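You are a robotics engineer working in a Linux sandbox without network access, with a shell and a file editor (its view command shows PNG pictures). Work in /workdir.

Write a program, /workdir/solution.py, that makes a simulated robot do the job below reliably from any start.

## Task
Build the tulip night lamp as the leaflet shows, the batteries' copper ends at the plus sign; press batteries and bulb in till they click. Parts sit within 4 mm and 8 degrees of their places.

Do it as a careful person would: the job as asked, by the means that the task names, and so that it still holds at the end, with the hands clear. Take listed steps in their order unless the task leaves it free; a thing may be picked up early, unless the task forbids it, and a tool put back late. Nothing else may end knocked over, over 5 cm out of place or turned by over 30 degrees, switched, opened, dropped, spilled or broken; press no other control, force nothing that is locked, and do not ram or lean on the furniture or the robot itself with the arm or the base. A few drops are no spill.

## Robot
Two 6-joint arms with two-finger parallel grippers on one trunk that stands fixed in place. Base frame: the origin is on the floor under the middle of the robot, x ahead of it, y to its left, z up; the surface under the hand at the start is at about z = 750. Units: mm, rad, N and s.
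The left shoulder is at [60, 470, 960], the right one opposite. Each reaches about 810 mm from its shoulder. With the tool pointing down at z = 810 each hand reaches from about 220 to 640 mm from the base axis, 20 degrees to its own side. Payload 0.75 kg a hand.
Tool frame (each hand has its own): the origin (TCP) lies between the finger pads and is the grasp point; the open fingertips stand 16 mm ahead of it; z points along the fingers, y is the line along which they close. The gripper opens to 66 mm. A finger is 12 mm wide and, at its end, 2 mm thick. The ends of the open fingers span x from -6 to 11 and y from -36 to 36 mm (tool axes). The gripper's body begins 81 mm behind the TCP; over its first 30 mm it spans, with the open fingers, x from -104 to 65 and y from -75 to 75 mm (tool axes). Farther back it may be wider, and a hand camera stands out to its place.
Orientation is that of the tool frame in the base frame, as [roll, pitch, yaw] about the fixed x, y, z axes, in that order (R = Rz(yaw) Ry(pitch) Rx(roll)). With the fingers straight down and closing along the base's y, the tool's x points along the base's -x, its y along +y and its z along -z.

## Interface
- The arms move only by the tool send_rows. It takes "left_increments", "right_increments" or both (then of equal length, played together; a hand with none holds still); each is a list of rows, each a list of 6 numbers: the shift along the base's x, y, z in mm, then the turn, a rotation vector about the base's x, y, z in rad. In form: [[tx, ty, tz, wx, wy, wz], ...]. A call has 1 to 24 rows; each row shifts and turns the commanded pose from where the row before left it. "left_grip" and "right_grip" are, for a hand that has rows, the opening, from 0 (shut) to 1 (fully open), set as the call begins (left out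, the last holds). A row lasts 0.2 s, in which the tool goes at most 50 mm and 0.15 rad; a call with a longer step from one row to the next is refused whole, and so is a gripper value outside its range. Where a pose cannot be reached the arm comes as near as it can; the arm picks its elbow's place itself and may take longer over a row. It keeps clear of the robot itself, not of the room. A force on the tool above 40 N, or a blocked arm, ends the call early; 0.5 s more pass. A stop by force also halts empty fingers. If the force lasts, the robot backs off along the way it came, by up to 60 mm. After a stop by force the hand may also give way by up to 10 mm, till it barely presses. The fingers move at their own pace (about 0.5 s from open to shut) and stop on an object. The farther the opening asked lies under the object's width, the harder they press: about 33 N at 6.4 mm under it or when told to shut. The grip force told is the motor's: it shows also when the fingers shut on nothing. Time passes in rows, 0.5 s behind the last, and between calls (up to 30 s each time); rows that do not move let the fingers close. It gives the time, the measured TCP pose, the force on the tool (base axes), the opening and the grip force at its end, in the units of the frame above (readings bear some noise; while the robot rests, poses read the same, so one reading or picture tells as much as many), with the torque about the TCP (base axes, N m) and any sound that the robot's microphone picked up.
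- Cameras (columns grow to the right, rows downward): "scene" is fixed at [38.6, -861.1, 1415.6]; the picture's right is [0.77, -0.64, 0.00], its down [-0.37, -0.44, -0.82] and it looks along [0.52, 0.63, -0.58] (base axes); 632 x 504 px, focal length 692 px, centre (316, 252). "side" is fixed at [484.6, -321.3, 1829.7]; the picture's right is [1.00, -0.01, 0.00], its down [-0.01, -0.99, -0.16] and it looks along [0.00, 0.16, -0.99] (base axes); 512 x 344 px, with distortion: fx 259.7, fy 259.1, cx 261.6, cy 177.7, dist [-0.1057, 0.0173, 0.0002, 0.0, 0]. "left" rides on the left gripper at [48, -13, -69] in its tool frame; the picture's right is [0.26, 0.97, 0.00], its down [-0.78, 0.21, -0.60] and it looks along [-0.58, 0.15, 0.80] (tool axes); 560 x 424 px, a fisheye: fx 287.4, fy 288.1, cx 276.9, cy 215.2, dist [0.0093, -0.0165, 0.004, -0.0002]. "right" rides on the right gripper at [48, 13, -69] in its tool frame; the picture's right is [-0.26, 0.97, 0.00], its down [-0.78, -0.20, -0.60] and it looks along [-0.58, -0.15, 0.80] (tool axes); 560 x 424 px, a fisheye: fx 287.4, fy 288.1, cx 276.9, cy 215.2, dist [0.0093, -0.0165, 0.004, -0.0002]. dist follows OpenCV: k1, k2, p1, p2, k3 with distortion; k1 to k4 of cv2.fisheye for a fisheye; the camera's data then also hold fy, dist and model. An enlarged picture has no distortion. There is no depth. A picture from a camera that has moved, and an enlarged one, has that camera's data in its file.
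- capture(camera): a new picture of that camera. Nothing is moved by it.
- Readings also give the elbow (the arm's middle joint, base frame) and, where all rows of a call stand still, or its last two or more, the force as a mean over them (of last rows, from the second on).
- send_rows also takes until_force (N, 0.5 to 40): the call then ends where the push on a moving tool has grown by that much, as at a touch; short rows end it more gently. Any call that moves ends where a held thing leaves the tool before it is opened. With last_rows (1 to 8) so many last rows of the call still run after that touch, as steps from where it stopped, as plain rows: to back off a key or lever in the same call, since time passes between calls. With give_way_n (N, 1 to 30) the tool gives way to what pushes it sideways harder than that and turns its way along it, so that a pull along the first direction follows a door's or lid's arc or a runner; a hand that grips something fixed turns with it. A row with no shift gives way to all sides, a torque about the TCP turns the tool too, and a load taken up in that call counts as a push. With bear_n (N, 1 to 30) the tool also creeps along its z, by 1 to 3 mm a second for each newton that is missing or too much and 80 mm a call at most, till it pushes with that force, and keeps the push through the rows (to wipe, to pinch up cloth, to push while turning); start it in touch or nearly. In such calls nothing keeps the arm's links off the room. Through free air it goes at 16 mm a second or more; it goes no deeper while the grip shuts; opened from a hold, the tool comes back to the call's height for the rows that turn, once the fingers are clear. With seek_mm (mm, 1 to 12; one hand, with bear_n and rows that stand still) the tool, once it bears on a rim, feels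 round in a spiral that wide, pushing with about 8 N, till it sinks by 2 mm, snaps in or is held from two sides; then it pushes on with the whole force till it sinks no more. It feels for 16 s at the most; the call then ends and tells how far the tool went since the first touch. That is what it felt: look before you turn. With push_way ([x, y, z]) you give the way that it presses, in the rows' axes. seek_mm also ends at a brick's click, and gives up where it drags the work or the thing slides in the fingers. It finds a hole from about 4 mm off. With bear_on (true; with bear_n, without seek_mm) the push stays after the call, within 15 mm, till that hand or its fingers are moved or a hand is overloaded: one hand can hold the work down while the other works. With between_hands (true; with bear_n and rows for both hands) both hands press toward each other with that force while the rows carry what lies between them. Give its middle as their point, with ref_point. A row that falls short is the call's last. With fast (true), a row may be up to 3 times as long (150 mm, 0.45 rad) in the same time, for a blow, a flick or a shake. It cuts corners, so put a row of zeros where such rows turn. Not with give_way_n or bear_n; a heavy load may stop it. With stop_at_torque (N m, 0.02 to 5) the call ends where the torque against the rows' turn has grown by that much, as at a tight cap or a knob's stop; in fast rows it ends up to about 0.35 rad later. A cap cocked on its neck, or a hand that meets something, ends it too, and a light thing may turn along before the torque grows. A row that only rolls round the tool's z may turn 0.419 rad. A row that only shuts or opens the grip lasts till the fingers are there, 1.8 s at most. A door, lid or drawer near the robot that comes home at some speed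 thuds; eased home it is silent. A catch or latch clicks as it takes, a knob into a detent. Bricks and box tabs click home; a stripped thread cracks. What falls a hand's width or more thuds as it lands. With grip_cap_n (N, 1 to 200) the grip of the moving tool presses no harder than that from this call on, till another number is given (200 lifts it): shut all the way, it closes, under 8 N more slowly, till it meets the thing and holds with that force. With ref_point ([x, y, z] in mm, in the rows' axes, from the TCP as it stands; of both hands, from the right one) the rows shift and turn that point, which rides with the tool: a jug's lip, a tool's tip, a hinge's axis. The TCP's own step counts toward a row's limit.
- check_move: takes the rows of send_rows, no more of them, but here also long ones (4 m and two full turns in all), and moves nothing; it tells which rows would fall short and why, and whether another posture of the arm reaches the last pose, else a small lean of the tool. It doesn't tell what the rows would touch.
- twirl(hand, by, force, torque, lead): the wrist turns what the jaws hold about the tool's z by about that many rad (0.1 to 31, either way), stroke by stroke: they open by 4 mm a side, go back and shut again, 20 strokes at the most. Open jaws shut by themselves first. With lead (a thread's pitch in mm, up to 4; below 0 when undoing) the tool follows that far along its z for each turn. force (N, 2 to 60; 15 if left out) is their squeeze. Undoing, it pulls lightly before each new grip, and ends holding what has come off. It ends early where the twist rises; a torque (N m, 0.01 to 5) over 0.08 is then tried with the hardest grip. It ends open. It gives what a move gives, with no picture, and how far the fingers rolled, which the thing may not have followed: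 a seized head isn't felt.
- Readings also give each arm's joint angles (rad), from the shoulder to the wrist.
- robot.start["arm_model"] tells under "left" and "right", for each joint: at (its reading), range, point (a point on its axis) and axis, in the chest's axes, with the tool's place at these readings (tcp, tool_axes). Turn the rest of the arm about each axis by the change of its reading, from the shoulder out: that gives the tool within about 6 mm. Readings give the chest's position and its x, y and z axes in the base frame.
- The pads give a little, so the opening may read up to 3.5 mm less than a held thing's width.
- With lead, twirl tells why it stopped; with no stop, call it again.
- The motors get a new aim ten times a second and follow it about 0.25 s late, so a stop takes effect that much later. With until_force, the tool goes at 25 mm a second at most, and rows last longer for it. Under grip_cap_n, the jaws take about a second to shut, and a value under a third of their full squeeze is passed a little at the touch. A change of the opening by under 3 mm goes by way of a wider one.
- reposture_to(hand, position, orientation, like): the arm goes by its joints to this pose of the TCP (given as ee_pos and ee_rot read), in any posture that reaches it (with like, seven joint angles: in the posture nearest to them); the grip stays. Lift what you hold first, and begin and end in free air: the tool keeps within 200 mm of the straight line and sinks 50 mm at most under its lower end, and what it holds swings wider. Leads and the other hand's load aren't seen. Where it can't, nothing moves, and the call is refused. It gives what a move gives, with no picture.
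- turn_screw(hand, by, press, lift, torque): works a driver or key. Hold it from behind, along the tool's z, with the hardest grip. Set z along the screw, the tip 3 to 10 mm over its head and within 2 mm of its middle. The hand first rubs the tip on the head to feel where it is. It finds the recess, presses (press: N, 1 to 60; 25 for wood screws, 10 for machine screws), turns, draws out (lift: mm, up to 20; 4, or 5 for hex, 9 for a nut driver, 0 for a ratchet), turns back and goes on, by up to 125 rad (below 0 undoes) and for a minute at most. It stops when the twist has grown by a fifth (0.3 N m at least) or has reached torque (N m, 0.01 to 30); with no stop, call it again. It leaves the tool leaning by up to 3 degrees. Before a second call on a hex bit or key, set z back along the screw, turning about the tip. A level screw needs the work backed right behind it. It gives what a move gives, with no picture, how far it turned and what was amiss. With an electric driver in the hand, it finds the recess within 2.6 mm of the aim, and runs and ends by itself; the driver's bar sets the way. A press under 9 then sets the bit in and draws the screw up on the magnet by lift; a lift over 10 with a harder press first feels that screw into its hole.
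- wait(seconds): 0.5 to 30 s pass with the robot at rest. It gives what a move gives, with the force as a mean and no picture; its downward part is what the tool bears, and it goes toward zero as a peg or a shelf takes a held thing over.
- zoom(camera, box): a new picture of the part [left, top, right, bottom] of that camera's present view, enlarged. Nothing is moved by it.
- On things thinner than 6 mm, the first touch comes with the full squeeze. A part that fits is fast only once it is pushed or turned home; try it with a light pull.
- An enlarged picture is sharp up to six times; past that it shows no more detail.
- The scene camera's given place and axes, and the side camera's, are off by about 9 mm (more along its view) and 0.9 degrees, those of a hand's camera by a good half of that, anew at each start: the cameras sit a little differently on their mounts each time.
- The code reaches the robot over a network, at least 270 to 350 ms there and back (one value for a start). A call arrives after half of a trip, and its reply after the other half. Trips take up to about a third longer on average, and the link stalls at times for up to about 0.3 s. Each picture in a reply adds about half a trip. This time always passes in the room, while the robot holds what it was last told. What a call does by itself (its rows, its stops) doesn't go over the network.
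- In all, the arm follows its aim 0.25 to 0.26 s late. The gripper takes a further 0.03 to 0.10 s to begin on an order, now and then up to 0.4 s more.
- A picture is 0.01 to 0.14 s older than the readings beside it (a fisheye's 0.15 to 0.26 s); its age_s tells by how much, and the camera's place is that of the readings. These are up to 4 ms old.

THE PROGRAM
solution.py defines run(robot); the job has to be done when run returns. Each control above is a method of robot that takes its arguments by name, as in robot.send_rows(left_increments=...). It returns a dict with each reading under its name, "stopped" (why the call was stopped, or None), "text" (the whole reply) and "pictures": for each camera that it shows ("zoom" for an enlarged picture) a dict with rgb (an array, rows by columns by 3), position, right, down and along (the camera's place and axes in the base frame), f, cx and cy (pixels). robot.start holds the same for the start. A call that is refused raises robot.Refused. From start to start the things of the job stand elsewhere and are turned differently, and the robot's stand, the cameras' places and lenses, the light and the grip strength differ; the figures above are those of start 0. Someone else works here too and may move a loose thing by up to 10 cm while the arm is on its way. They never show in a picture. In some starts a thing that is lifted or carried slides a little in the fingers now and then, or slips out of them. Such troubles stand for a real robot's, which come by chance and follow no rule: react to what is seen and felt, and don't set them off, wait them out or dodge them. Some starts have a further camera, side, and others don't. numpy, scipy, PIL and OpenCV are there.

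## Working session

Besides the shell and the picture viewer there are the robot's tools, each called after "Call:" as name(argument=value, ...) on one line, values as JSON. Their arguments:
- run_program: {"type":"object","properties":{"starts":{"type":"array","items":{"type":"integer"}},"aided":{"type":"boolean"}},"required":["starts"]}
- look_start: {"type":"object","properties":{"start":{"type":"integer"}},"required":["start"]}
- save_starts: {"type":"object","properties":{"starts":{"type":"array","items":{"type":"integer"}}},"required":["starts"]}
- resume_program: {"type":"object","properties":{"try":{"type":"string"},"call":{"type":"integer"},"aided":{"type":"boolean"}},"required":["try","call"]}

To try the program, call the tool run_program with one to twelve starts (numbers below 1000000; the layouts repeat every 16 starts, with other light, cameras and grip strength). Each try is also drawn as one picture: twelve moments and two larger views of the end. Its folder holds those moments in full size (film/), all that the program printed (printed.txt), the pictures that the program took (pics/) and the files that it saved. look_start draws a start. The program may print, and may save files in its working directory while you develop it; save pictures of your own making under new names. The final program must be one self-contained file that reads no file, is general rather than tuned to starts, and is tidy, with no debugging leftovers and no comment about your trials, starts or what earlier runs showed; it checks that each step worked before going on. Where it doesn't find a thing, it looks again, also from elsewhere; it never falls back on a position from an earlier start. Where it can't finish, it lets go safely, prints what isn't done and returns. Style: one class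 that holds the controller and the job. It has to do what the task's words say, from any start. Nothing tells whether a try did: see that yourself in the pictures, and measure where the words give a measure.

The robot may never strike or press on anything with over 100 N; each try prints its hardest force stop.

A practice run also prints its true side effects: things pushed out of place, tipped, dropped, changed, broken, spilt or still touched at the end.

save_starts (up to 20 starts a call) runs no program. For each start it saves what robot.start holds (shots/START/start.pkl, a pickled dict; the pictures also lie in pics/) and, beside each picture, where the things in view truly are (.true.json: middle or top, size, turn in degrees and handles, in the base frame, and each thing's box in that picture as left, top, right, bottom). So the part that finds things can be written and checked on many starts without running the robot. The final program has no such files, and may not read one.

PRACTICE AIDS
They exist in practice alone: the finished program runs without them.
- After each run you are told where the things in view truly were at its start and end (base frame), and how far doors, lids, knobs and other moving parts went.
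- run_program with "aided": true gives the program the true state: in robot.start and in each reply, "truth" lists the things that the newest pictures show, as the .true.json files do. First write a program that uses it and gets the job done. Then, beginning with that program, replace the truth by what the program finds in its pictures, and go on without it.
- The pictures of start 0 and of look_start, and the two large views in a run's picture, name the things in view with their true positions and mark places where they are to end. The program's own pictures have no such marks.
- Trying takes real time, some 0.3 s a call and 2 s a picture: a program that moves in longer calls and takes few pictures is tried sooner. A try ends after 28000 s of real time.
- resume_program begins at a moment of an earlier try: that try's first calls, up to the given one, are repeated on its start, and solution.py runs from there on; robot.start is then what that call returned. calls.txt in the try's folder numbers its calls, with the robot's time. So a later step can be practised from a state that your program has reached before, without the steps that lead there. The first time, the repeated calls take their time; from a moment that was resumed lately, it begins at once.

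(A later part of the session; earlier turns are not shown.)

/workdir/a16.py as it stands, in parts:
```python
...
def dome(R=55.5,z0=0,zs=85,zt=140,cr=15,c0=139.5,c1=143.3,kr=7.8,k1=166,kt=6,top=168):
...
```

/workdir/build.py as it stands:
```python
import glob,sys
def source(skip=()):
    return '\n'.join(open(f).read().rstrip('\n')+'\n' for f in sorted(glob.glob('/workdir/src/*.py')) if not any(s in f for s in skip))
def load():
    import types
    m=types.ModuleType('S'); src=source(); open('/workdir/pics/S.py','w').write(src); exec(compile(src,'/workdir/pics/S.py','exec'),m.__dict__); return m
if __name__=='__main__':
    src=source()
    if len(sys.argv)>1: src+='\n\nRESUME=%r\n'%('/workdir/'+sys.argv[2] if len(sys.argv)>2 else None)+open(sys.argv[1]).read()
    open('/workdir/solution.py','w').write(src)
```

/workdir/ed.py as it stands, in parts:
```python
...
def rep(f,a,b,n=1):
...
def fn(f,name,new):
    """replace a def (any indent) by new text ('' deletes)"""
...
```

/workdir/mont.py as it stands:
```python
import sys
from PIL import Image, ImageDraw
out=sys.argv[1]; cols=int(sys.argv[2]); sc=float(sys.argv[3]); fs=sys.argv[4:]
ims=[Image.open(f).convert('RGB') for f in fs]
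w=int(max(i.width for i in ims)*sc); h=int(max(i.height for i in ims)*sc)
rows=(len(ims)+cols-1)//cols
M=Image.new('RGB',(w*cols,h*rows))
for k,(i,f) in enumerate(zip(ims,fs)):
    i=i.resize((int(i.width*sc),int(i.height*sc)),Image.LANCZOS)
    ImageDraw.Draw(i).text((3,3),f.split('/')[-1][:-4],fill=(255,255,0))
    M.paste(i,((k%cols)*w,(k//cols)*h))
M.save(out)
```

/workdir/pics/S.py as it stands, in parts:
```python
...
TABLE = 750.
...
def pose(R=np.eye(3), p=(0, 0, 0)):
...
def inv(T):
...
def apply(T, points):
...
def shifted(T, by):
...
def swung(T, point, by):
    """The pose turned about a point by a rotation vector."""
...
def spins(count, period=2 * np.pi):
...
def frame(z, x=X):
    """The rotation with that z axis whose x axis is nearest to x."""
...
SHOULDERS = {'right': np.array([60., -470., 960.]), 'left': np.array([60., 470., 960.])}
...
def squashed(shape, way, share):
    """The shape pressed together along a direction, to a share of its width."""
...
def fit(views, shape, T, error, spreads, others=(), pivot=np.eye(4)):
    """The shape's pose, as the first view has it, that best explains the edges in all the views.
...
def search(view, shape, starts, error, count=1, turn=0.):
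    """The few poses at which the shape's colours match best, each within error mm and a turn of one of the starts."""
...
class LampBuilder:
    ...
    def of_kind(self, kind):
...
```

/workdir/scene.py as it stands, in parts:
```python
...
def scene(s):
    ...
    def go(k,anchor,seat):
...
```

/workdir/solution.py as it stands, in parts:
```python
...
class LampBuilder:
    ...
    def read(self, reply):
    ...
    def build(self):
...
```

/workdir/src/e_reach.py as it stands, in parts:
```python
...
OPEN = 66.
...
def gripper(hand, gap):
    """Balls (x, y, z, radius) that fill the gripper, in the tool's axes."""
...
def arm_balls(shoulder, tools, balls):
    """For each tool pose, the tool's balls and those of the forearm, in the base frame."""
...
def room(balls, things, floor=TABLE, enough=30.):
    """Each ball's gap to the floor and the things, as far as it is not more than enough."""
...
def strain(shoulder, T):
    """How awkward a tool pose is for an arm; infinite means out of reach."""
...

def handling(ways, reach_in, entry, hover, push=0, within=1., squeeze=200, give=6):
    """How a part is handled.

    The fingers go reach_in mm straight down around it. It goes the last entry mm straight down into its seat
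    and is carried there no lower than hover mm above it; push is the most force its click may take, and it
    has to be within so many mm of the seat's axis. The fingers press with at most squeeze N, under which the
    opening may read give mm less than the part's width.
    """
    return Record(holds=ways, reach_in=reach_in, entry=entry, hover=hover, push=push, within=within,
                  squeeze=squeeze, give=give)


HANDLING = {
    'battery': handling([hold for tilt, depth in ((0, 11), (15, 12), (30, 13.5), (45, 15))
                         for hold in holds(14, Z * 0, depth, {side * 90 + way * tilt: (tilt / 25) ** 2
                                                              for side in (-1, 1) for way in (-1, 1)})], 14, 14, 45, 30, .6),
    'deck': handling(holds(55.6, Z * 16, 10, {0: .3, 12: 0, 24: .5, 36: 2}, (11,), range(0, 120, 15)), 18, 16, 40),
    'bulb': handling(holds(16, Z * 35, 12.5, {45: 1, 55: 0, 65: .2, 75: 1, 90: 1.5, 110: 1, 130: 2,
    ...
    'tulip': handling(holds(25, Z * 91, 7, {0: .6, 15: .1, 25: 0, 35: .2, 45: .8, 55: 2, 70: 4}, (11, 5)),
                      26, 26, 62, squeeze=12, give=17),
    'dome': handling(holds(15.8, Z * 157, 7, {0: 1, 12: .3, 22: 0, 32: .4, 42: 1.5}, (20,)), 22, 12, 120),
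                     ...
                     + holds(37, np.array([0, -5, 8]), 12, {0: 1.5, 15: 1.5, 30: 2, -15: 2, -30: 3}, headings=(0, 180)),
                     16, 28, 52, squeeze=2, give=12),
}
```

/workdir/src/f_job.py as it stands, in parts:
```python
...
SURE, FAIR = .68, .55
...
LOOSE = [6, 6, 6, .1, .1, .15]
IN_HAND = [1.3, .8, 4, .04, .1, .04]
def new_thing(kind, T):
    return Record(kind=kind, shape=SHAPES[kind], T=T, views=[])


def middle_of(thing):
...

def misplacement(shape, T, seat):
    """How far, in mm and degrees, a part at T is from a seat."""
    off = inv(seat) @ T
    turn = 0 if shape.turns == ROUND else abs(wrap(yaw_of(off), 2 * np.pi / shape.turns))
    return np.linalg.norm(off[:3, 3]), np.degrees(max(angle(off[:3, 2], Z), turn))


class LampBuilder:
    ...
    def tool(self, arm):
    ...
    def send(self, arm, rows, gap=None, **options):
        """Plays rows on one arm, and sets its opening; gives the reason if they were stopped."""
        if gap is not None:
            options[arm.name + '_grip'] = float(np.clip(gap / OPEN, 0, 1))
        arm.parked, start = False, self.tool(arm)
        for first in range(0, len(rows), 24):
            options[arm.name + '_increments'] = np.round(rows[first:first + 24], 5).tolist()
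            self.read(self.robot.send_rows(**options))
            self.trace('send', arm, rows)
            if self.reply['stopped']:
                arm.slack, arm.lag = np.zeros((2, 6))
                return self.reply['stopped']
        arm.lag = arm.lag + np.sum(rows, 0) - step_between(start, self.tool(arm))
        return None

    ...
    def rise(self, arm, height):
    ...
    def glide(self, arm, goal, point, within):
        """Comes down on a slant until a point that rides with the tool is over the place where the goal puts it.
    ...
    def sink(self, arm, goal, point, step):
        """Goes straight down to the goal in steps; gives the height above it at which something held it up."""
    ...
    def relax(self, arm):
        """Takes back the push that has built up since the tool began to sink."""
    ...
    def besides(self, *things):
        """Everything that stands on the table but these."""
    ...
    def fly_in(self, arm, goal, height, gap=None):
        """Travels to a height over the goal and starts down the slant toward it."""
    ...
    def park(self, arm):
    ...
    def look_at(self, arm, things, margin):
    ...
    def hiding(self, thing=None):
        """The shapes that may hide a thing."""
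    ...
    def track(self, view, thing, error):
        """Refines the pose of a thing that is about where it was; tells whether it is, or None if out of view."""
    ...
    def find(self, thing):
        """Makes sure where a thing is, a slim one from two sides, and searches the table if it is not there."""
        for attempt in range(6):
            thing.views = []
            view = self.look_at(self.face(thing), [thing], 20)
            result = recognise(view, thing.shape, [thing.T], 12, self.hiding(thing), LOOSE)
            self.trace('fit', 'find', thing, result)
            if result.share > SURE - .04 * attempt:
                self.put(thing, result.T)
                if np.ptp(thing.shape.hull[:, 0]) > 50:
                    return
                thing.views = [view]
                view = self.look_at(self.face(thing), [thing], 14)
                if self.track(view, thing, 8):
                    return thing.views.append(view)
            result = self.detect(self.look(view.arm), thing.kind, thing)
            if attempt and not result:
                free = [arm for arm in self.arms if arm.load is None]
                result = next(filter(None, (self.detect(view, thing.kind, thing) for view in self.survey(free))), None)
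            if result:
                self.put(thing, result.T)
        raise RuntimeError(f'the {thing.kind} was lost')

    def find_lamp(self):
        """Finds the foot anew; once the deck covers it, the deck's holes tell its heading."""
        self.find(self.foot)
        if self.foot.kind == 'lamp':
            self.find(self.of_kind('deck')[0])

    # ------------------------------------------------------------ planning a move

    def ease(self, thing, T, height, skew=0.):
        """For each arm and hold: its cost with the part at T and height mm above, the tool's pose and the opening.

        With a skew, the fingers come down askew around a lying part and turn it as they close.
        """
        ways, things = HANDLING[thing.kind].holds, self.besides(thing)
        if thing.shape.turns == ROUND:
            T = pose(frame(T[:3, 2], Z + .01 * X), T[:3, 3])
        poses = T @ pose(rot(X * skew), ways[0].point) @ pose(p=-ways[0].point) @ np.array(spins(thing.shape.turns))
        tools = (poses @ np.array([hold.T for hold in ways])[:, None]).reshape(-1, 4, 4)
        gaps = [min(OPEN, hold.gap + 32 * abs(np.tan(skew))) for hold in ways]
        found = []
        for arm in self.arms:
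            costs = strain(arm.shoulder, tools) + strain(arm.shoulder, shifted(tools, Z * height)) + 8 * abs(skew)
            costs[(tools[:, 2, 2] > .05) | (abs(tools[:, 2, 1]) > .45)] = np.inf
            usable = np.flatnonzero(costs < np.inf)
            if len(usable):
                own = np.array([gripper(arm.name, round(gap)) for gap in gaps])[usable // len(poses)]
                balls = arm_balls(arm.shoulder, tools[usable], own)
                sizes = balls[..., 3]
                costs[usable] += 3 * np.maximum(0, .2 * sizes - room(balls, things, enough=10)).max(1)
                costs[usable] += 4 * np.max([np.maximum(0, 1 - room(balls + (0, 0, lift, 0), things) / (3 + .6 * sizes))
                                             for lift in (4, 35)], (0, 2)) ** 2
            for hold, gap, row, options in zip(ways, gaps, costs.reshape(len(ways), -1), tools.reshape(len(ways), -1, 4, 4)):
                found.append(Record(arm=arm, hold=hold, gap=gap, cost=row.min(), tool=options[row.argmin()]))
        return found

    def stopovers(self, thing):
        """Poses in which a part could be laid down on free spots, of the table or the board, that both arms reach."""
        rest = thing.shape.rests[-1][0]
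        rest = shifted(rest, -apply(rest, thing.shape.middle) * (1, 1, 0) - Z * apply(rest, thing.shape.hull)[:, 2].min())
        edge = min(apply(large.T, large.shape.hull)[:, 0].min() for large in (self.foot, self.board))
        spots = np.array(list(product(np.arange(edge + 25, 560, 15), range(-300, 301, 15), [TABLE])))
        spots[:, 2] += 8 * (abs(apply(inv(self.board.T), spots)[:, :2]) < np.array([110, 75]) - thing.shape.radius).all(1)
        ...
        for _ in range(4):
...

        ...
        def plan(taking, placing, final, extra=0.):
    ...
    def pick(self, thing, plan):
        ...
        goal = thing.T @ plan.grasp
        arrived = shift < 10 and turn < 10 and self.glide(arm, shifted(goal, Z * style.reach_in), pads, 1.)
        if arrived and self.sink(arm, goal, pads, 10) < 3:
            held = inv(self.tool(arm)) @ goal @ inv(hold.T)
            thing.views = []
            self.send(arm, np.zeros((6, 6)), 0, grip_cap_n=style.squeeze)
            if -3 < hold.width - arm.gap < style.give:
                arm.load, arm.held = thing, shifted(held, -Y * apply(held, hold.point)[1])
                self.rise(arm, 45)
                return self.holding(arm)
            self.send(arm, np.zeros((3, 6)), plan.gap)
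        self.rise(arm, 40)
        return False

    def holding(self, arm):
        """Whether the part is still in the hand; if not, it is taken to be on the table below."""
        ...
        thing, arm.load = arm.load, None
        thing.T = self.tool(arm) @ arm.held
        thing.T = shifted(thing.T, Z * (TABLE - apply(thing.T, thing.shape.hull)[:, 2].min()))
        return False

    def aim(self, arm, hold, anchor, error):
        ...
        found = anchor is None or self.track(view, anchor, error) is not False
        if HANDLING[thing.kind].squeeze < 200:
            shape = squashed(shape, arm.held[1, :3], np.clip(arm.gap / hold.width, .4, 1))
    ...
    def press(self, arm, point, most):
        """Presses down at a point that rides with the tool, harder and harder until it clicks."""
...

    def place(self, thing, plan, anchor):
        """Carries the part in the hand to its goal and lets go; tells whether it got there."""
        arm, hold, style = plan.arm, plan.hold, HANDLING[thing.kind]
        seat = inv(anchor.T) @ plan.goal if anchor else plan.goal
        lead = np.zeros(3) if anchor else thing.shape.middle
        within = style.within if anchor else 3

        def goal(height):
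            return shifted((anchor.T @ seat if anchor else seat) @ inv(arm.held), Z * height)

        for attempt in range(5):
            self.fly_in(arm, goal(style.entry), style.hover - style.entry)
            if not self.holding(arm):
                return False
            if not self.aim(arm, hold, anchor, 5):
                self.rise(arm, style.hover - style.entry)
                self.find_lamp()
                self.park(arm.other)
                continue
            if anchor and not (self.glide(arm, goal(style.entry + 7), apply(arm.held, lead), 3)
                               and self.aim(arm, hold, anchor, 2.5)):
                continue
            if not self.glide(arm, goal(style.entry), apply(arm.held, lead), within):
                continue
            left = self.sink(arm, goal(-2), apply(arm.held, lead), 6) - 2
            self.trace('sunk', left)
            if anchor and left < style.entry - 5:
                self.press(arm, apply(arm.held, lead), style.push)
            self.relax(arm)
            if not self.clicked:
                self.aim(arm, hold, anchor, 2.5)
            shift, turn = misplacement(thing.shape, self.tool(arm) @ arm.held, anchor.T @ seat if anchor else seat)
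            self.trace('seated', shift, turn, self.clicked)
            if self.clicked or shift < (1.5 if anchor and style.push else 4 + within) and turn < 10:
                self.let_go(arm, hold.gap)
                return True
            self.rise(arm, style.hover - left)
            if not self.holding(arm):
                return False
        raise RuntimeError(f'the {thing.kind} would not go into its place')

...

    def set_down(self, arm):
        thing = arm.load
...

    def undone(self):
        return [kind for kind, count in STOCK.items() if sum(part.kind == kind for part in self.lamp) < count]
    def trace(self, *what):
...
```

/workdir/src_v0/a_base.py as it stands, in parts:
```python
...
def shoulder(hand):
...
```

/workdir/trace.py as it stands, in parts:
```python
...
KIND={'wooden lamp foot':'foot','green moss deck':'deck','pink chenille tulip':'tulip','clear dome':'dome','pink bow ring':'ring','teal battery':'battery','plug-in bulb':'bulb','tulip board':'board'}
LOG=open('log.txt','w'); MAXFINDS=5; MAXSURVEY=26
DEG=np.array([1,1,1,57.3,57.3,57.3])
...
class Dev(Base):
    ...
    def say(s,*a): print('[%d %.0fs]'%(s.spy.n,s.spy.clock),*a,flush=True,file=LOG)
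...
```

View /workdir/pics/m.png

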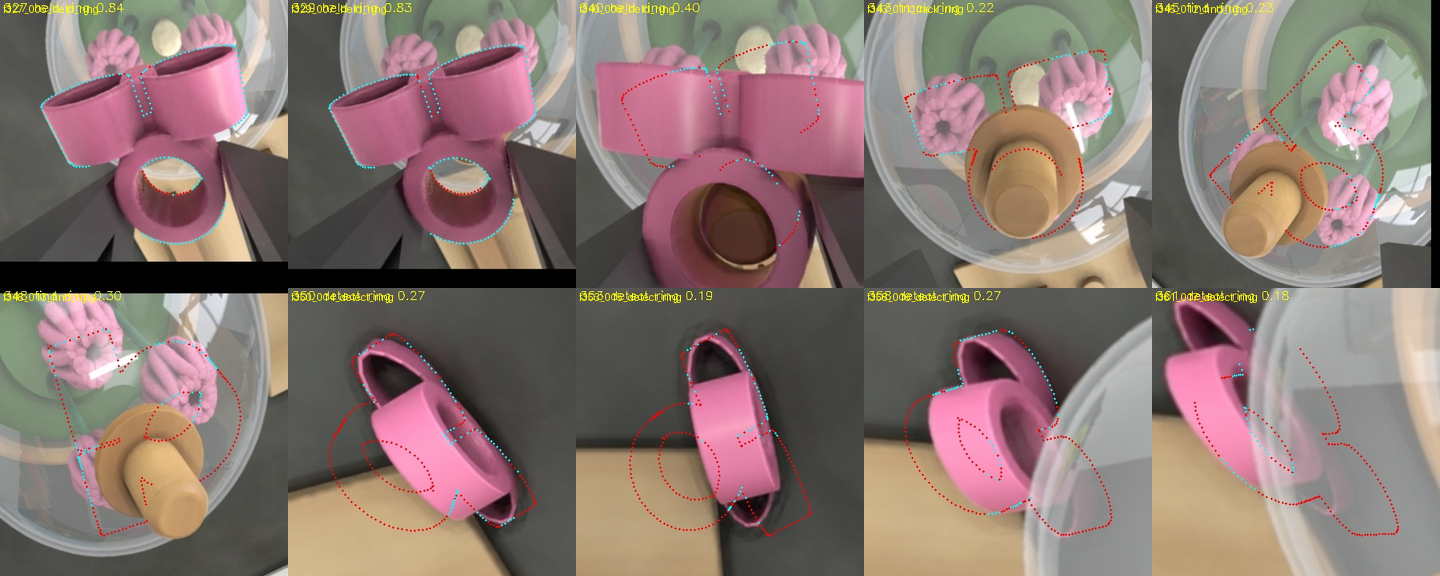

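```bash
cd /workdir && python3 - <<'E'
from ed import *
rep('/workdir/build.py',"""src+='\\n\\nRESUME=%r\\n'%('/workdir/'+sys.argv[2] if len(sys.argv)>2 else None)+open(sys.argv[1]).read()""","""src+='\\n\\n'+'\\n'.join(open(f).read() for f in sys.argv[1:])""")
E
cat > x1.py <<'E'
_send=Dev.send
def send(s,arm,rows,gap=None,**o):
    if o.get('grip_cap_n')==2:
        s.loud=0
        for g in (27.5,27,26.5,26,25,24):
            _send(s,arm,rows[:3],g,grip_cap_n=200); s.say('ask',g,arm.gap,s.reply[arm.name+'_grip_force'])
            _send(s,arm,rows[:3],36)
        _send(s,arm,rows,0,grip_cap_n=1); s.say('cap',1,arm.gap,s.reply[arm.name+'_grip_force'])
        _send(s,arm,rows[:3],36); s.loud=1
        return _send(s,arm,rows,26,grip_cap_n=200)
    return _send(s,arm,rows,gap,**o)
Dev.send=send
MAXFINDS=1
E
python3 build.py trace.py x1.py; tail -3 solution.py
```

```text
    return _send(s,arm,rows,gap,**o)
Dev.send=send
MAXFINDS=1
```

Call:
resume_program(try="017_start11", call=310, aided=true)

```text
start 11: the program ran to its end; ended at 820 s after 46 calls; force stops 0; side effects: none; picture: runs/020_start11/film.png
truly, at the start (base frame, mm): wooden lamp foot middle [332.0, -251.0, 771.0], turned -3.0 degrees; green moss deck middle [321.0, -408.0, 770.0], turned 105.0 degrees; pink chenille tulip middle [377.0, 48.0, 810.0], turned -88.0 degrees; pink chenille tulip middle [379.0, -27.0, 810.0], turned -88.0 degrees; pink chenille tulip middle [382.0, -102.0, 810.0], turned -88.0 degrees; clear dome middle [425.0, -650.0, 842.0], turned -88.0 degrees; pink bow ring middle [452.0, -308.0, 757.0], turned -95.0 degrees; teal battery middle [513.0, -89.0, 757.0], turned 59.0 degrees; teal battery middle [464.0, -219.0, 757.0], turned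 -159.0 degrees; plug-in bulb middle [480.0, -156.0, 757.0], turned 36.0 degrees; tulip board middle [337.0, -28.0, 764.0], turned -88.0 degrees; green floral tape roll middle [510.0, 245.0, 756.0], turned -90.0 degrees; night lamp leaflet middle [686.0, -160.0, 926.0], turned -87.0 degrees; dome board middle [374.0, -544.0, 754.0], turned -98.0 degrees; pink pipe cleaner flower middle [608.0, 80.0, 769.0], turned -84.0 degrees; spare glue stick middle [475.0, 370.0, 753.0], turned -86.0 degrees
truly, at the end (base frame, mm): wooden lamp foot middle [332.0, -250.0, 771.0], turned -4.0 degrees; green moss deck middle [333.0, -250.0, 792.0], turned 119.0 degrees; pink chenille tulip middle [335.0, -226.0, 839.0], turned -66.0 degrees; pink chenille tulip middle [354.0, -259.0, 839.0], turned -70.0 degrees; pink chenille tulip middle [315.0, -256.0, 839.0], turned -109.0 degrees; clear dome middle [332.0, -249.0, 869.0], turned -23.0 degrees; pink bow ring middle [332.0, -253.0, 935.0], turned -1.0 degrees; plug-in bulb middle [333.0, -250.0, 814.0], turned 30.0 degrees; dome board middle [374.0, -544.0, 754.0], turned -98.0 degrees; spare glue stick middle [475.0, 370.0, 753.0], turned -86.0 degrees; pliers middle [548.0, 348.0, 758.0], turned -80.0 degrees; green floral tape roll middle [510.0, 245.0, 756.0], turned -90.0 degrees
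```

```bash
cd /workdir; head -100 runs/020_start11/log.txt | cut -c1-150; cd runs/020_start11; python3 ../../mont.py ../../pics/m.png 5 .8 $(ls f*ring.jpg | sed -n 4,13p) film/11*
```

```text
/workdir/runs/019_start11/state_310.pkl 0.0
[310 0s] === install ring
[312 723s] fit find ring 0.93 moved [ 6.   0.2  1.   0.8 -1.1  0.3] vs [-7.2 -1.   2.1]
[314 730s] fit track ring 0.89 moved [-1.2 -1.  -0.1 -0.1 -0.2 -0.2] vs [-8.4 -2.   2. ]
[314 730s] plan ring [ 448.7 -310.5  750.8] right cost 0.1 final lean -0 gap 39
[315 737s]     mv r [ -21.5  -12.6  -36.4  -23.6  -31.6 -135.5] -> [ 465.8 -312.9  817.4] F [ 7.6  3.8 -1.3] gap 39.0
[316 740s]     mv r [ -21.5  -12.6  -36.4  -23.6  -31.6 -135.5] -> [ 457.2 -313.8  802.5] F [1.7 0.8 3.1] gap 39.0
[317 740s] fit track ring 0.95 moved [ 1.1  0.2 -0.3  0.1  0.2  0.1] vs [-7.2 -1.8  1.8]
[318 744s]     mv r [-1.   2.4 -6.8  5.7 -5.5 -0.2] -> [ 457.2 -311.1  794.7] F [2.3 1.1 2.3] gap 39.0
[319 745s]     mv r [-2.  -0.  -6.7  0.   0.   0. ] -> [ 454.7 -311.3  788.4] F [2.6 0.7 3. ] gap 39.0
[320 747s]     mv r [ 0.2  0.5 -9.   0.   0.   0. ] -> [ 454.6 -310.8  778.6] F [1.3 0.5 2.1] gap 39.0
[321 748s]     mv r [ 0.3 -0.  -8.1  0.   0.   0. ] -> [ 454.4 -310.7  770.8] F [0.4 1.3 2.5] gap 39.0
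[322 750s] ask 27.5 28.2 0.1
[324 753s] ask 27 26.7 0.0
[326 756s] ask 26.5 26.1 0.6
[328 760s] ask 26 31.7 0.1
[330 763s]   ! right stopped in row 3 (right hand): the held thing left the tool; the commanded pose is now the None F [2.5 0.8 1.4]
[330 763s] ask 25 24.9 0.2
[332 767s]   ! right stopped in row 3 (right hand): the held thing left the tool; the commanded pose is now the None F [-1.2 -0.6 -0.3]
[332 767s] ask 24 23.6 1.5
[334 771s] cap 1 25.7 1.4
[336 775s]     mv r [0. 0. 0. 0. 0. 0.] -> [ 452.7 -310.3  767.9] F [ 1.9  0.8 -0.6] gap 25.9
[337 777s]     mv r [ 3.6  0.8 52.5  0.2 -0.9  0. ] -> [ 451.  -310.6  808.2] F [-1.7 -0.1 -3.2] gap 25.9
[337 777s] picked True
[338 784s]     mv r [-128.8   58.5  167.8   -0.9    0.7   92.1] -> [ 354.  -256.4 1005.5] F [5.4 3.8 0.6] gap 25.9
[339 786s]     mv r [-128.8   58.5  167.8   -0.9    0.7   92.1] -> [ 334.8 -250.6  999. ] F [2.3 0.6 3. ] gap 25.9
[340 786s] fit track dome 0.82 moved [ 2.6  2.5  0.4  0.1  0.  -0. ] vs [-7.4 -1.8  0.7]
[340 786s] fit held ring 0.86 moved [ 0.1 -0.3  3.   0.6 -0.8  0.7] vs [-6.7 -2.1  3.7]
[341 790s]     mv r [ -6.3   2.9 -10.   -2.5  -3.7  -0.6] -> [ 328.  -249.   988.6] F [1.4 0.9 3.6] gap 25.9
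[342 791s]     mv r [-0.6  2.9 -5.1  0.   0.   0. ] -> [ 327.6 -245.9  983.8] F [1.3 0.3 2.7] gap 25.9
[343 791s] fit track dome 0.79 moved [-0.3 -0.  -0.2  0.2 -0.1 -0. ] vs [-7.8 -2.1  0.5]
[343 791s] fit held ring 0.77 moved [-0.1 -0.1  0.  -0.2  0.2  0. ] vs [-6.5 -1.8  2.9]
[344 796s]     mv r [-0.9 -0.2 -9.4  0.   0.   0. ] -> [ 326.5 -245.5  973.7] F [1.1 1.  3.2] gap 25.9
[345 798s]     mv r [ 0.1 -0.4 -6.   0.   0.   0. ] -> [ 326.5 -245.6  967.8] F [0.1 0.  2.5] gap 25.9
[346 799s]     mv r [ 0.1 -0.4 -4.8  0.   0.   0. ] -> [ 326.2 -245.8  962.2] F [0.8 0.5 2.1] gap 25.9
[347 800s]     mv r [ 0.4 -0.2 -4.6  0.   0.   0. ] -> [ 326.6 -245.4  957.6] F [1.1 0.6 3.3] gap 25.9
[348 802s]     mv r [-0.  -0.5 -4.6  0.   0.   0. ] -> [ 326.8 -245.3  953.9] F [0.1 1.6 3. ] gap 25.9
[349 803s]     mv r [-0.2 -0.6 -5.1  0.   0.   0. ] -> [ 326.1 -245.7  948.5] F [0.6 0.6 2.9] gap 25.9
[350 804s]     mv r [ 0.6 -0.3 -4.8  0.   0.   0. ] -> [ 326.3 -245.8  944.6] F [-0.9  1.4  4.5] gap 25.9
[351 806s]     mv r [ 0.2 -0.1 -0.9  0.   0.   0. ] -> [ 326.6 -245.9  944.3] F [0.  0.7 8.8] gap 25.9
[351 806s] sunk -1.41
[352 806s] fit track dome 0.89 moved [ 0.4  0.  -0.2 -0.  -0.2  0. ] vs [-7.6 -2.1  0.3]
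[352 806s] fit held ring 0.79 moved [-0.  -0.   1.6  0.1 -0.2  0.3] vs [-6.4 -1.9  2. ]
[352 806s] seated 0.36 0.69 False
[353 812s]     mv r [0. 0. 0. 0. 0. 0.] -> [ 326.4 -245.4  945.7] F [-3.7 -0.4 10.9] gap 38.5
[354 814s]     mv r [ 1.4  1.2 53.4  1.1 -1.3 -0. ] -> [ 326.3 -247.6  980.8] F [-0.6  0.1 -4.1] gap 39.0
[354 814s] placed True
[355 814s] fit track dome 0.91 moved [-0.6 -0.1  0.1  0.1 -0.  -0. ] vs [-7.2 -2.3  0.4]
[355 814s] fit track ring 0.92 moved [-1.2  0.5  0.3  0.3  0.3  2.1] vs [-7.5 -2.5  1.9]
[355 814s] checked True 0.99 2.1
[356 819s] end cpu 16.812747425
```

View /workdir/pics/m.png

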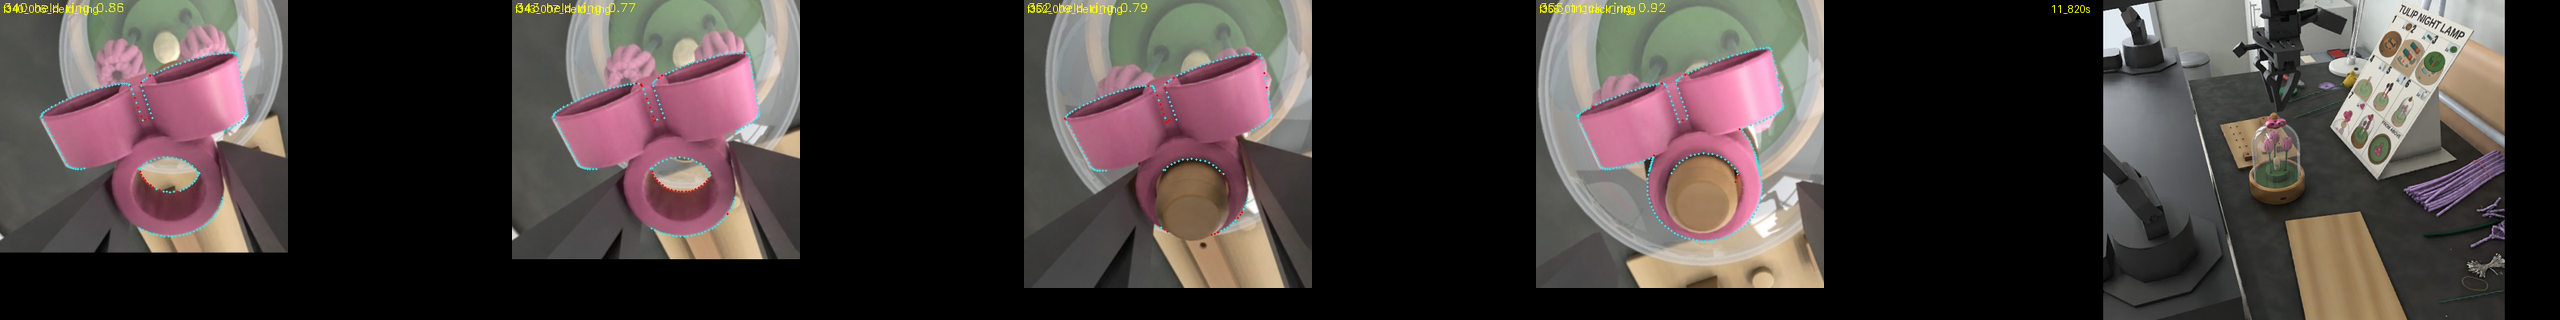

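```bash
cd /workdir && cat > e1.py <<'E'
from ed import *
fn('src/e_reach.py','handling','''
def handling(ways, reach_in, entry, hover, push=0, within=1., squeeze=200, pinch=OPEN, give=6, soft=False):
    """How a part is handled.

    The fingers go reach_in mm straight down around it. It goes the last entry mm straight down into its seat
    and is carried there no lower than hover mm above it; push is the most force its click may take, and it
    has to be within so many mm of the seat's axis. The fingers press with at most squeeze N and aim at most
    pinch mm under its width; the opening may then read give mm less than that width. A soft part is squashed.
    """
    return Record(holds=ways, reach_in=reach_in, entry=entry, hover=hover, push=push, within=within,
                  squeeze=squeeze, pinch=pinch, give=give, soft=soft)
''')
rep('src/e_reach.py',"squeeze=2, give=12","within=.7, pinch=1.1, soft=True")
rep('src/e_reach.py',"squeeze=12, give=17","squeeze=12, give=17, soft=True")
rep('src/f_job.py',"if HANDLING[thing.kind].squeeze < 200:","if HANDLING[thing.kind].soft:")
rep('src/f_job.py',"T=T, views=[])","T=T, views=[], failures=[])")
rep('src/f_job.py','''            self.trace('send', arm, rows)
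''','''            self.trace('send', arm, rows)
            if arm.load and (arm.gap < 3 or 'left the tool' in str(self.reply['stopped'])):
                self.lose(arm)
''')
fn('src/f_job.py','holding','''
    def lose(self, arm):
        """Notes that the part has left the hand; it is taken to be on the table below."""
        thing, arm.load = arm.load, None
        thing.T = self.tool(arm) @ arm.held
        thing.T = shifted(thing.T, Z * (TABLE - apply(thing.T, thing.shape.hull)[:, 2].min()))
        self.trace('lost', thing.kind, thing.T[:3, 3])
''')
rep('src/f_job.py','''            held = inv(self.tool(arm)) @ goal @ inv(hold.T)
            thing.views = []
            self.send(arm, np.zeros((6, 6)), 0, grip_cap_n=style.squeeze)
            if -3 < hold.width - arm.gap < style.give:
                arm.load, arm.held = thing, shifted(held, -Y * apply(held, hold.point)[1])
                self.rise(arm, 45)
                return self.holding(arm)
            self.send(arm, np.zeros((3, 6)), plan.gap)
        self.rise(arm, 40)
''','''            thing.views = []
            self.send(arm, np.zeros((6, 6)), hold.width - style.pinch, grip_cap_n=style.squeeze)
            if -3 < hold.width - arm.gap < style.give:
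                held = inv(self.tool(arm)) @ goal @ inv(hold.T)
                arm.load, arm.held = thing, shifted(held, -Y * apply(held, hold.point)[1])
                self.rise(arm, 45)
                return arm.load is thing
            self.send(arm, np.zeros((4, 6)), plan.gap)
        thing.failures += [plan] * arrived
        self.rise(arm, 40)
''')
rep('src/f_job.py','''        arrived = shift < 10 and turn < 10 and self.glide(arm, shifted(goal, Z * style.reach_in), pads, 1.)
        if arrived and self.sink(arm, goal, pads, 10) < 3:''','''        if shift > 10 or turn > 10:
            return False
        if self.glide(arm, shifted(goal, Z * style.reach_in), pads, 1.) and self.sink(arm, goal, pads, 10) < 3:''')
rep('src/f_job.py',"thing.failures += [plan] * arrived","thing.failures.append(plan)")
rep('src/f_job.py','''                found.append(Record(arm=arm, hold=hold, gap=gap, cost=row.min(), tool=options[row.argmin()]))''',
'''                cost = row.min() + sum(plan.arm is arm and plan.hold is hold for plan in thing.failures)
                found.append(Record(arm=arm, hold=hold, gap=gap, cost=cost, tool=options[row.argmin()]))''')
fn('src/f_job.py','aim','''
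    def measure(self, arm, hold, view):
        """Measures the part in the hand; tells whether it was recognised.

        If its outline fits badly, it is sought as if it had slid or swung between the fingers.
        """
        thing, shape = arm.load, arm.load.shape
        others = self.hiding(thing)
        if HANDLING[thing.kind].soft:
            shape = squashed(shape, arm.held[1, :3], np.clip(arm.gap / hold.width, .4, 1))
        pinch, across = apply(thing.T, hold.point), self.tool(arm)[:3, 1]
        pivot = pose(frame(arm.held[2, :3] - thing.T[2, :3], arm.held[0, :3]), hold.point)
        results = [fit([view], shape, thing.T, 4, IN_HAND, others, pivot)]
        if results[0].share < .85:
            starts = [shifted(swung(thing.T, pinch, across * a), Z * z) for a in (-.06, .06) for z in (-6, 0, 6)]
            results += [fit([view], shape, T, 5, IN_HAND, others, pivot) for T in starts]
        if max(result.share for result in results) < SURE:
            starts = search(view, shape, [swung(thing.T, pinch, across * a) for a in np.arange(-8, 9) * .08], 9, 3)
            results += [fit([view], shape, T, 4, LOOSE, others, pivot) for T in starts]
        result = max(results, key=lambda r: r.share + r.even + .14 * (r is results[0]))
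        self.trace('fit', 'held' if result is results[0] else 'slid', thing, result)
        if result.share > .5:
            arm.held, thing.T = inv(self.tool(arm)) @ result.T, result.T
        return result.share > .5

    def aim(self, arm, hold, anchor, error):
        """Looks at the part in the hand and at the anchor below it; tells whether both are where they should be.

        An anchor that is out of view is trusted, and one that is gone is sought with the free hand.
        """
        if arm.load is None:
            return False
        self.hiding()
        view = self.look_at(arm, [arm.load] + [anchor] * bool(anchor), 8)
        if anchor is None or self.track(view, anchor, error) is not False:
            return self.measure(arm, hold, view)
        self.rise(arm, HANDLING[arm.load.kind].hover)
        self.find_lamp()
        self.park(arm.other)
        return False
''')
fn('src/f_job.py','place','''
    def place(self, thing, plan, anchor):
        """Carries the part in the hand to its goal and lets go; tells whether it got there, else lays it down."""
        arm, hold, style = plan.arm, plan.hold, HANDLING[thing.kind]
        seat = inv(anchor.T) @ plan.goal if anchor else plan.goal
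        lead = np.zeros(3) if anchor else thing.shape.middle
        within = style.within if anchor else 3

        def goal(height):
            return shifted((anchor.T @ seat if anchor else seat) @ inv(arm.held), Z * height)

        def lined_up():
            self.fly_in(arm, goal(style.entry), style.hover - style.entry)
            if not self.aim(arm, hold, anchor, 5):
                return False
            if anchor and not (self.glide(arm, goal(style.entry + 7), apply(arm.held, lead), 3)
                               and self.aim(arm, hold, anchor, 2.5)):
                return False
            return self.glide(arm, goal(style.entry), apply(arm.held, lead), within)

        for _ in range(4):
            if lined_up():
                left = self.sink(arm, goal(-2), apply(arm.held, lead), 6) - 2
                self.trace('sunk', left)
                if anchor and left < style.entry - 5:
                    self.press(arm, apply(arm.held, lead), style.push)
                self.relax(arm)
                known = self.clicked or self.aim(arm, hold, anchor, 2.5)
                shift, turn = misplacement(thing.shape, self.tool(arm) @ arm.held, goal(0) @ arm.held)
                self.trace('seated', known, shift, turn, self.clicked)
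                if self.clicked or known and shift < (1.5 if anchor and style.push else 3 + within) and turn < 10:
                    self.let_go(arm, thing, hold.gap)
                    return True
                self.rise(arm, max(0, goal(style.hover)[2, 3] - self.tool(arm)[2, 3]))
            if arm.load is None:
                return False
        thing.failures.append(plan)
        self.set_down(arm)
        return False
''')
fn('src/f_job.py','let_go','''
    def let_go(self, arm, thing, gap):
        arm.load, thing.T = None, self.tool(arm) @ arm.held
        self.send(arm, np.zeros((4, 6)), gap)
        self.rise(arm, HANDLING[thing.kind].reach_in + 25)

    def set_down(self, arm):
        """Lays the part in the hand on a free spot, the way it rests there if the hold allows that, and lets go."""
        thing, now = arm.load, self.tool(arm) @ arm.held
        poses = [via @ turn for via in self.stopovers(thing) for turn in spins(thing.shape.turns)]
        upright = shifted(now, -apply(now, thing.shape.middle))
        upright = shifted(upright, -Z * apply(upright, thing.shape.hull)[:, 2].min())
        poses += [shifted(turn @ upright, spot) for spot in self.free_spots(thing) for turn in spins(6)]
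        tools = np.array(poses) @ inv(arm.held)
        gaps = room(arm_balls(arm.shoulder, tools, gripper(arm.name, round(arm.gap) + 10)), self.besides()).min(1)
        costs = strain(arm.shoulder, tools) - np.minimum(gaps, 2) + 9 * (abs(tools[:, 2, 1]) > .45)
        costs[-24:] += 6
        goal, lead = tools[costs.argmin()], apply(arm.held, thing.shape.middle)
        self.fly_in(arm, shifted(goal, 12 * Z), 40)
        self.sink(arm, shifted(goal, -12 * Z), lead, 5)
        self.relax(arm)
        self.let_go(arm, thing, min(OPEN, arm.gap + 24))
''')
s=open('src/f_job.py').read(); i=s.rindex('    def set_down'); j=s.index('    def undone'); open('src/f_job.py','w').write(s[:i]+s[j:])
fn('src/f_job.py','stopovers','''
    def free_spots(self, thing):
        """Yields four spots, of the table or the board, where a part has room and both arms reach it."""
        edge = min(apply(large.T, large.shape.hull)[:, 0].min() for large in (self.foot, self.board))
        size = max(34, thing.shape.radius)
        spots = np.array(list(product(np.arange(edge + size - 9, 560, 15), range(-300, 301, 15), [TABLE])))
        spots[:, 2] += 8 * (abs(apply(inv(self.board.T), spots)[:, :2]) < np.array([110, 75]) - thing.shape.radius).all(1)
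        around = spots[:, None] + np.array([turn[:3, 0] * size * k / 3 for turn in spins(12) for k in (1, 2, 3)]) + 3 * Z
        free = room(np.dstack([around, np.zeros(around.shape[:2])]), self.besides(thing), 0, 3).min(1) > 2
        tall = room(np.c_[spots + 95 * Z, np.zeros(len(spots))], self.besides(thing), 0, 110)
        far = np.max([np.linalg.norm(spots[:, :2] - shoulder[:2], axis=1) for shoulder in SHOULDERS.values()], 0)
        merit = .7 * tall - np.maximum(far, 560) - 1000 * ~free
        for _ in range(4):
            spot = spots[merit.argmax()]
            merit[np.linalg.norm(spots - spot, axis=1) < 60] = -np.inf
            yield spot

    def stopovers(self, thing):
        """Poses in which a part could rest on the free spots."""
        rest = thing.shape.rests[-1][0]
        rest = grounded(thing.shape, np.eye(4) if rest[2, 2] > .9 else rest)
        return [shifted(turn @ rest, spot) for spot in self.free_spots(thing) for turn in spins(6)]
''')
rep('src/f_job.py','''        upright = shifted(now, -apply(now, thing.shape.middle))
        upright = shifted(upright, -Z * apply(upright, thing.shape.hull)[:, 2].min())
        poses += [shifted(turn @ upright, spot) for spot in self.free_spots(thing) for turn in spins(6)]
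''','''        poses += [shifted(turn @ grounded(thing.shape, now), spot) for spot in self.free_spots(thing) for turn in spins(6)]
''')
rep('src/f_job.py','''def misplacement(''','''def grounded(shape, T):
    """The pose shifted so that the shape's middle is over the origin and its lowest point level with it."""
    return shifted(T, -np.r_[apply(T, shape.middle)[:2], apply(T, shape.hull)[:, 2].min()])


def misplacement(''')
rep('src/f_job.py','''        thing.T = self.tool(arm) @ arm.held
        thing.T = shifted(thing.T, Z * (TABLE - apply(thing.T, thing.shape.hull)[:, 2].min()))
''','''        thing.T = self.tool(arm) @ arm.held
        thing.T = shifted(grounded(thing.shape, thing.T), np.r_[middle_of(thing)[:2], TABLE])
''')
fn('src/f_job.py','find_lamp','''
    def find_lamp(self):
        """Finds the foot anew, and then what lies on top: the deck, whose holes tell the heading, or the dome."""
        self.find(self.foot)
        for part in [part for part in self.lamp if part.kind in ('deck', 'dome')][-1:]:
            self.find(part)
''')
E
python3 e1.py && python3 build.py trace.py && grep -n "holding\|let_go\|stopovers" src/f_job.py; cat scene.py | head -40
```

```text
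525:    def stopovers(self, thing):
551:        for via in self.stopovers(thing):
670:                    self.let_go(arm, thing, hold.gap)
679:    def let_go(self, arm, thing, gap):
687:        poses = [via @ turn for via in self.stopovers(thing) for turn in spins(thing.shape.turns)]
697:        self.let_go(arm, thing, min(OPEN, arm.gap + 24))
from dev import *
KIND={'wooden lamp foot':'foot','green moss deck':'deck','pink chenille tulip':'tulip','clear dome':'dome','pink bow ring':'ring','teal battery':'battery','plug-in bulb':'bulb','tulip board':'board'}
def truths(s):
    T={}
    for f in glob.glob(f'shots/{s}/pics/*.true.json'):
        for t in json.load(open(f))['things']: T[t['name'],tuple(t['centre'])]=t
    return list(T.values())
def scene(s):
    b=builder(s); b.things=b.things[:1]; b.floor=762
    for t in truths(s):
        k=KIND.get(t['name'],'leaflet' if 'leaflet' in t['name'] else None); c=np.array(t['centre']); R=rot(Z*np.radians(t['yaw']))
        if k is None: continue
        if k=='leaflet': T=pose(rot(Z*np.radians(t['yaw']+90)),(*c[:2],750))@pose(p=X*-121.5)
        elif k=='battery': T=pose(frame(R@X,Z),c)
        elif k=='bulb': R=frame(R@[0,-1,.09],Z); T=pose(R,c-R@Z*23)
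        elif k=='ring': T=pose(R,np.r_[(c+R@Y*5)[:2],t['foot_top_z'][0]+1])
        else: T=pose(R,np.r_[c[:2],t['foot_top_z'][0]])
        b.things.append(new_thing(k,T))
    b.foot=b.of_kind('foot')[0]; b.lamp=[b.foot]; b.board=b.of_kind('board')[0]
    if not b.of_kind('leaflet'): b.things.append(new_thing('leaflet',pose(p=(max(600,b.foot.T[0,3]+65),-80,750))))
    return b
def lean_of(h): return np.degrees(np.arctan2(-h.T[2,0],-h.T[2,2]))
if __name__=='__main__':
  for s in map(int,sys.argv[1:]):
    b=scene(s); o=f'{s}:'; t0=time.time()
    def go(k,anchor,seat):
        global o
        if not [t for t in b.of_kind(k) if all(t is not p for p in b.lamp)]: o+=' (no %s)'%k; return new_thing(k,anchor.T@seat)
        t=b.loose(k); g=anchor.T@seat; p=b.choose(t,g)
        o+=f' {k[:3]} '+('%s%.1f/%.0f'%(p.arm.name[0],p.cost,lean_of(p.hold)) if p.cost<np.inf else 'inf')+('' if p.final else '*')
        if p.cost>9 and p.cost<np.inf:
            tool=(t.T@p.grasp)[None]; bl=arm_balls(p.arm.shoulder,tool,gripper(p.arm.name,round(p.gap)))[0]
            o+='(g%.0f s%.1f'%(p.gap,strain(p.arm.shoulder,tool)[0])+''.join(' %s %.1f r%.0f'%(x.kind,(r:=room(bl,[x],0)-.2*bl[:,3]).min(),bl[r.argmin(),3]) for x in b.besides(t) if (room(bl,[x],0)-.2*bl[:,3]).min()<1)+')'
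        t.T=g; b.lamp.append(t); return t
    for y in (-21,21): go('battery',b.foot,pose(frame(X,Z),(0,y,19.2)))
    d=go('deck',b.foot,pose(p=Z*30)); go('bulb',d,pose(p=Z*10))
    for h in sorted(DECK_HOLES, key=lambda hole: -np.linalg.norm(apply(d.T, hole) - SHOULDERS['right'])): go('tulip',d,pose(p=h+Z*4))
    d=go('dome',b.foot,pose(p=Z*34)); go('ring',d,pose(p=Z*143)); print(o,'%.0fs'%(time.time()-t0),flush=True)
```

```bash
cd /workdir && grep -h "fit track \(foot\|deck\|lamp\|dome\)" runs/015*/log.txt | awk '{print $5,$6}' | sort | uniq -c | awk '$3<0.7' | tr '\n' ';'; echo; grep -h "fit \(held\|slid\)" runs/015*/log.txt | awk '{print $5,$6}' | sort | uniq -c | awk '$3<0.7' | tr '\n' ';'; echo; grep -h "fit track \(foot\|deck\|lamp\|dome\)" runs/015*/log.txt | wc -l; cat > t1.py <<'E'
from scene import *
for s in (0,3,8):
    b=scene(s); 
    for k in ('battery','tulip','dome','ring','deck','bulb'):
        t=b.of_kind(k)[0]; t0=time.time(); print(s,k,[p for p in b.free_spots(t)],len(b.stopovers(t)),'%.1f'%(time.time()-t0))
E
OMP_NUM_THREADS=1 python3 t1.py
```

```text
      1 deck 0.00;      1 deck 0.66;      1 foot 0.64;
      1 battery 0.51;      1 battery 0.57;      1 battery 0.65;      1 battery 0.67;      1 battery 0.68;      1 bulb 0.62;
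75
0 battery [array([393.86,   0.  , 758.  ]), array([ 363.86, -135.  ,  750.  ]), array([558.86,   0.  , 750.  ]), array([ 423.86, -135.  ,  750.  ])] 24 0.1
0 tulip [array([ 398., -150.,  750.]), array([398., 225., 750.]), array([458., 210., 750.]), array([383., 285., 750.])] 24 0.1
0 dome [array([430.54, 270.  , 750.  ]), array([490.54, 270.  , 750.  ]), array([550.54, 255.  , 750.  ]), array([430.54,   0.  , 750.  ])] 24 0.1
0 ring [array([393.86,   0.  , 758.  ]), array([ 363.86, -135.  ,  750.  ]), array([558.86,   0.  , 750.  ]), array([ 423.86, -135.  ,  750.  ])] 24 0.1
0 deck [array([ 447.23, -150.  ,  750.  ]), array([387.23, 240.  , 750.  ]), array([447.23, 225.  , 750.  ]), array([507.23, 225.  , 750.  ])] 24 0.1
0 bulb [array([393.86,   0.  , 758.  ]), array([ 363.86, -135.  ,  750.  ]), array([558.86,   0.  , 750.  ]), array([ 423.86, -135.  ,  750.  ])] 24 0.1
3 battery [array([443.84,   0.  , 750.  ]), array([308.84,  75.  , 758.  ]), array([443.84, -60.  , 750.  ]), array([458.84,  60.  , 750.  ])] 24 0.2
3 tulip [array([477.97,  45.  , 750.  ]), array([447.97, -90.  , 750.  ]), array([462.97, 105.  , 750.  ]), array([537.97,  45.  , 750.  ])] 24 0.2
3 dome [array([510.52, 105.  , 750.  ]), array([ 495.52, -150.  ,  750.  ]), array([510.52, 165.  , 750.  ]), array([315.52, 270.  , 750.  ])] 24 0.1
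3 ring [array([443.84,   0.  , 750.  ]), array([308.84,  75.  , 758.  ]), array([503.84,   0.  , 750.  ]), array([473.84, -60.  , 750.  ])] 24 0.2
3 deck [array([467.21,  60.  , 750.  ]), array([452.21, -90.  , 750.  ]), array([482.21, 120.  , 750.  ]), array([527.21,  75.  , 750.  ])] 24 0.2
3 bulb [array([293.84,  45.  , 758.  ]), array([443.84,   0.  , 750.  ]), array([308.84, 105.  , 758.  ]), array([443.84, -60.  , 750.  ])] 24 0.2
8 battery [array([420.,  45., 758.]), array([ 375., -120.,  750.]), array([ 435., -120.,  750.]), array([420., 120., 758.])] 24 0.1
8 tulip [array([394.14, 225.  , 750.  ]), array([454.14, 240.  , 750.  ]), array([ 394.14, -255.  ,  750.  ]), array([394.14, 285.  , 750.  ])] 24 0.1
8 dome [array([441.68, 285.  , 750.  ]), array([501.68, 270.  , 750.  ]), array([441.68,   0.  , 750.  ]), array([501.68,   0.  , 750.  ])] 24 0.1
8 ring [array([420.,  45., 758.]), array([ 375., -120.,  750.]), array([ 435., -120.,  750.]), array([420., 120., 758.])] 24 0.1
8 deck [array([398.37, 225.  , 750.  ]), array([458.37, 240.  , 750.  ]), array([398.37, 285.  , 750.  ]), array([ 398.37, -270.  ,  750.  ])] 24 0.1
8 bulb [array([420.,  45., 758.]), array([ 375., -120.,  750.]), array([ 435., -120.,  750.]), array([420., 120., 758.])] 24 0.1
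```

```bash
cd /workdir && cat > e1.py <<'E'
from ed import *
rep('src/f_job.py','''        merit = .7 * tall - np.maximum(far, 560) - 1000 * ~free
        for _ in range(4):
            spot = spots[merit.argmax()]
            merit[np.linalg.norm(spots - spot, axis=1) < 60] = -np.inf
            yield spot
''','''        merit = .7 * tall - np.maximum(far, 560) - 1000 * ~free
        for _ in range(4):
            spot = spots[merit.argmax()]
            yield spot
            merit[np.linalg.norm(spots - spot, axis=1) < 60] = -np.inf
            if not free[merit.argmax()]:
                return
''')
rep('src/f_job.py','"""Yields four spots,','"""Yields a few spots,')
rep('src/f_job.py','''        poses = [via @ turn for via in self.stopovers(thing) for turn in spins(thing.shape.turns)]
        poses += [shifted(turn @ grounded(thing.shape, now), spot) for spot in self.free_spots(thing) for turn in spins(6)]
        tools = np.array(poses) @ inv(arm.held)
''','''        resting = [via @ turn for via in self.stopovers(thing) for turn in spins(thing.shape.turns)]
        as_is = [shifted(turn @ now, spot) for spot in self.free_spots(thing) for turn in spins(6)]
        tools = np.array(resting + as_is) @ inv(arm.held)
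''')
rep('src/f_job.py',"thing, now = arm.load, self.tool(arm) @ arm.held","thing, now = arm.load, grounded(arm.load.shape, self.tool(arm) @ arm.held)")
rep('src/f_job.py',"costs[-24:] += 6","costs[len(resting):] += 6")
rep('/workdir/trace.py',"MAXFINDS=5","MAXFINDS=7")
E
python3 e1.py && python3 build.py trace.py && python3 -c "import ast;ast.parse(open('solution.py').read())" && python3 -m pyflakes solution.py 2>&1 | head
```

```text
python3.13: No module named pyflakes
```

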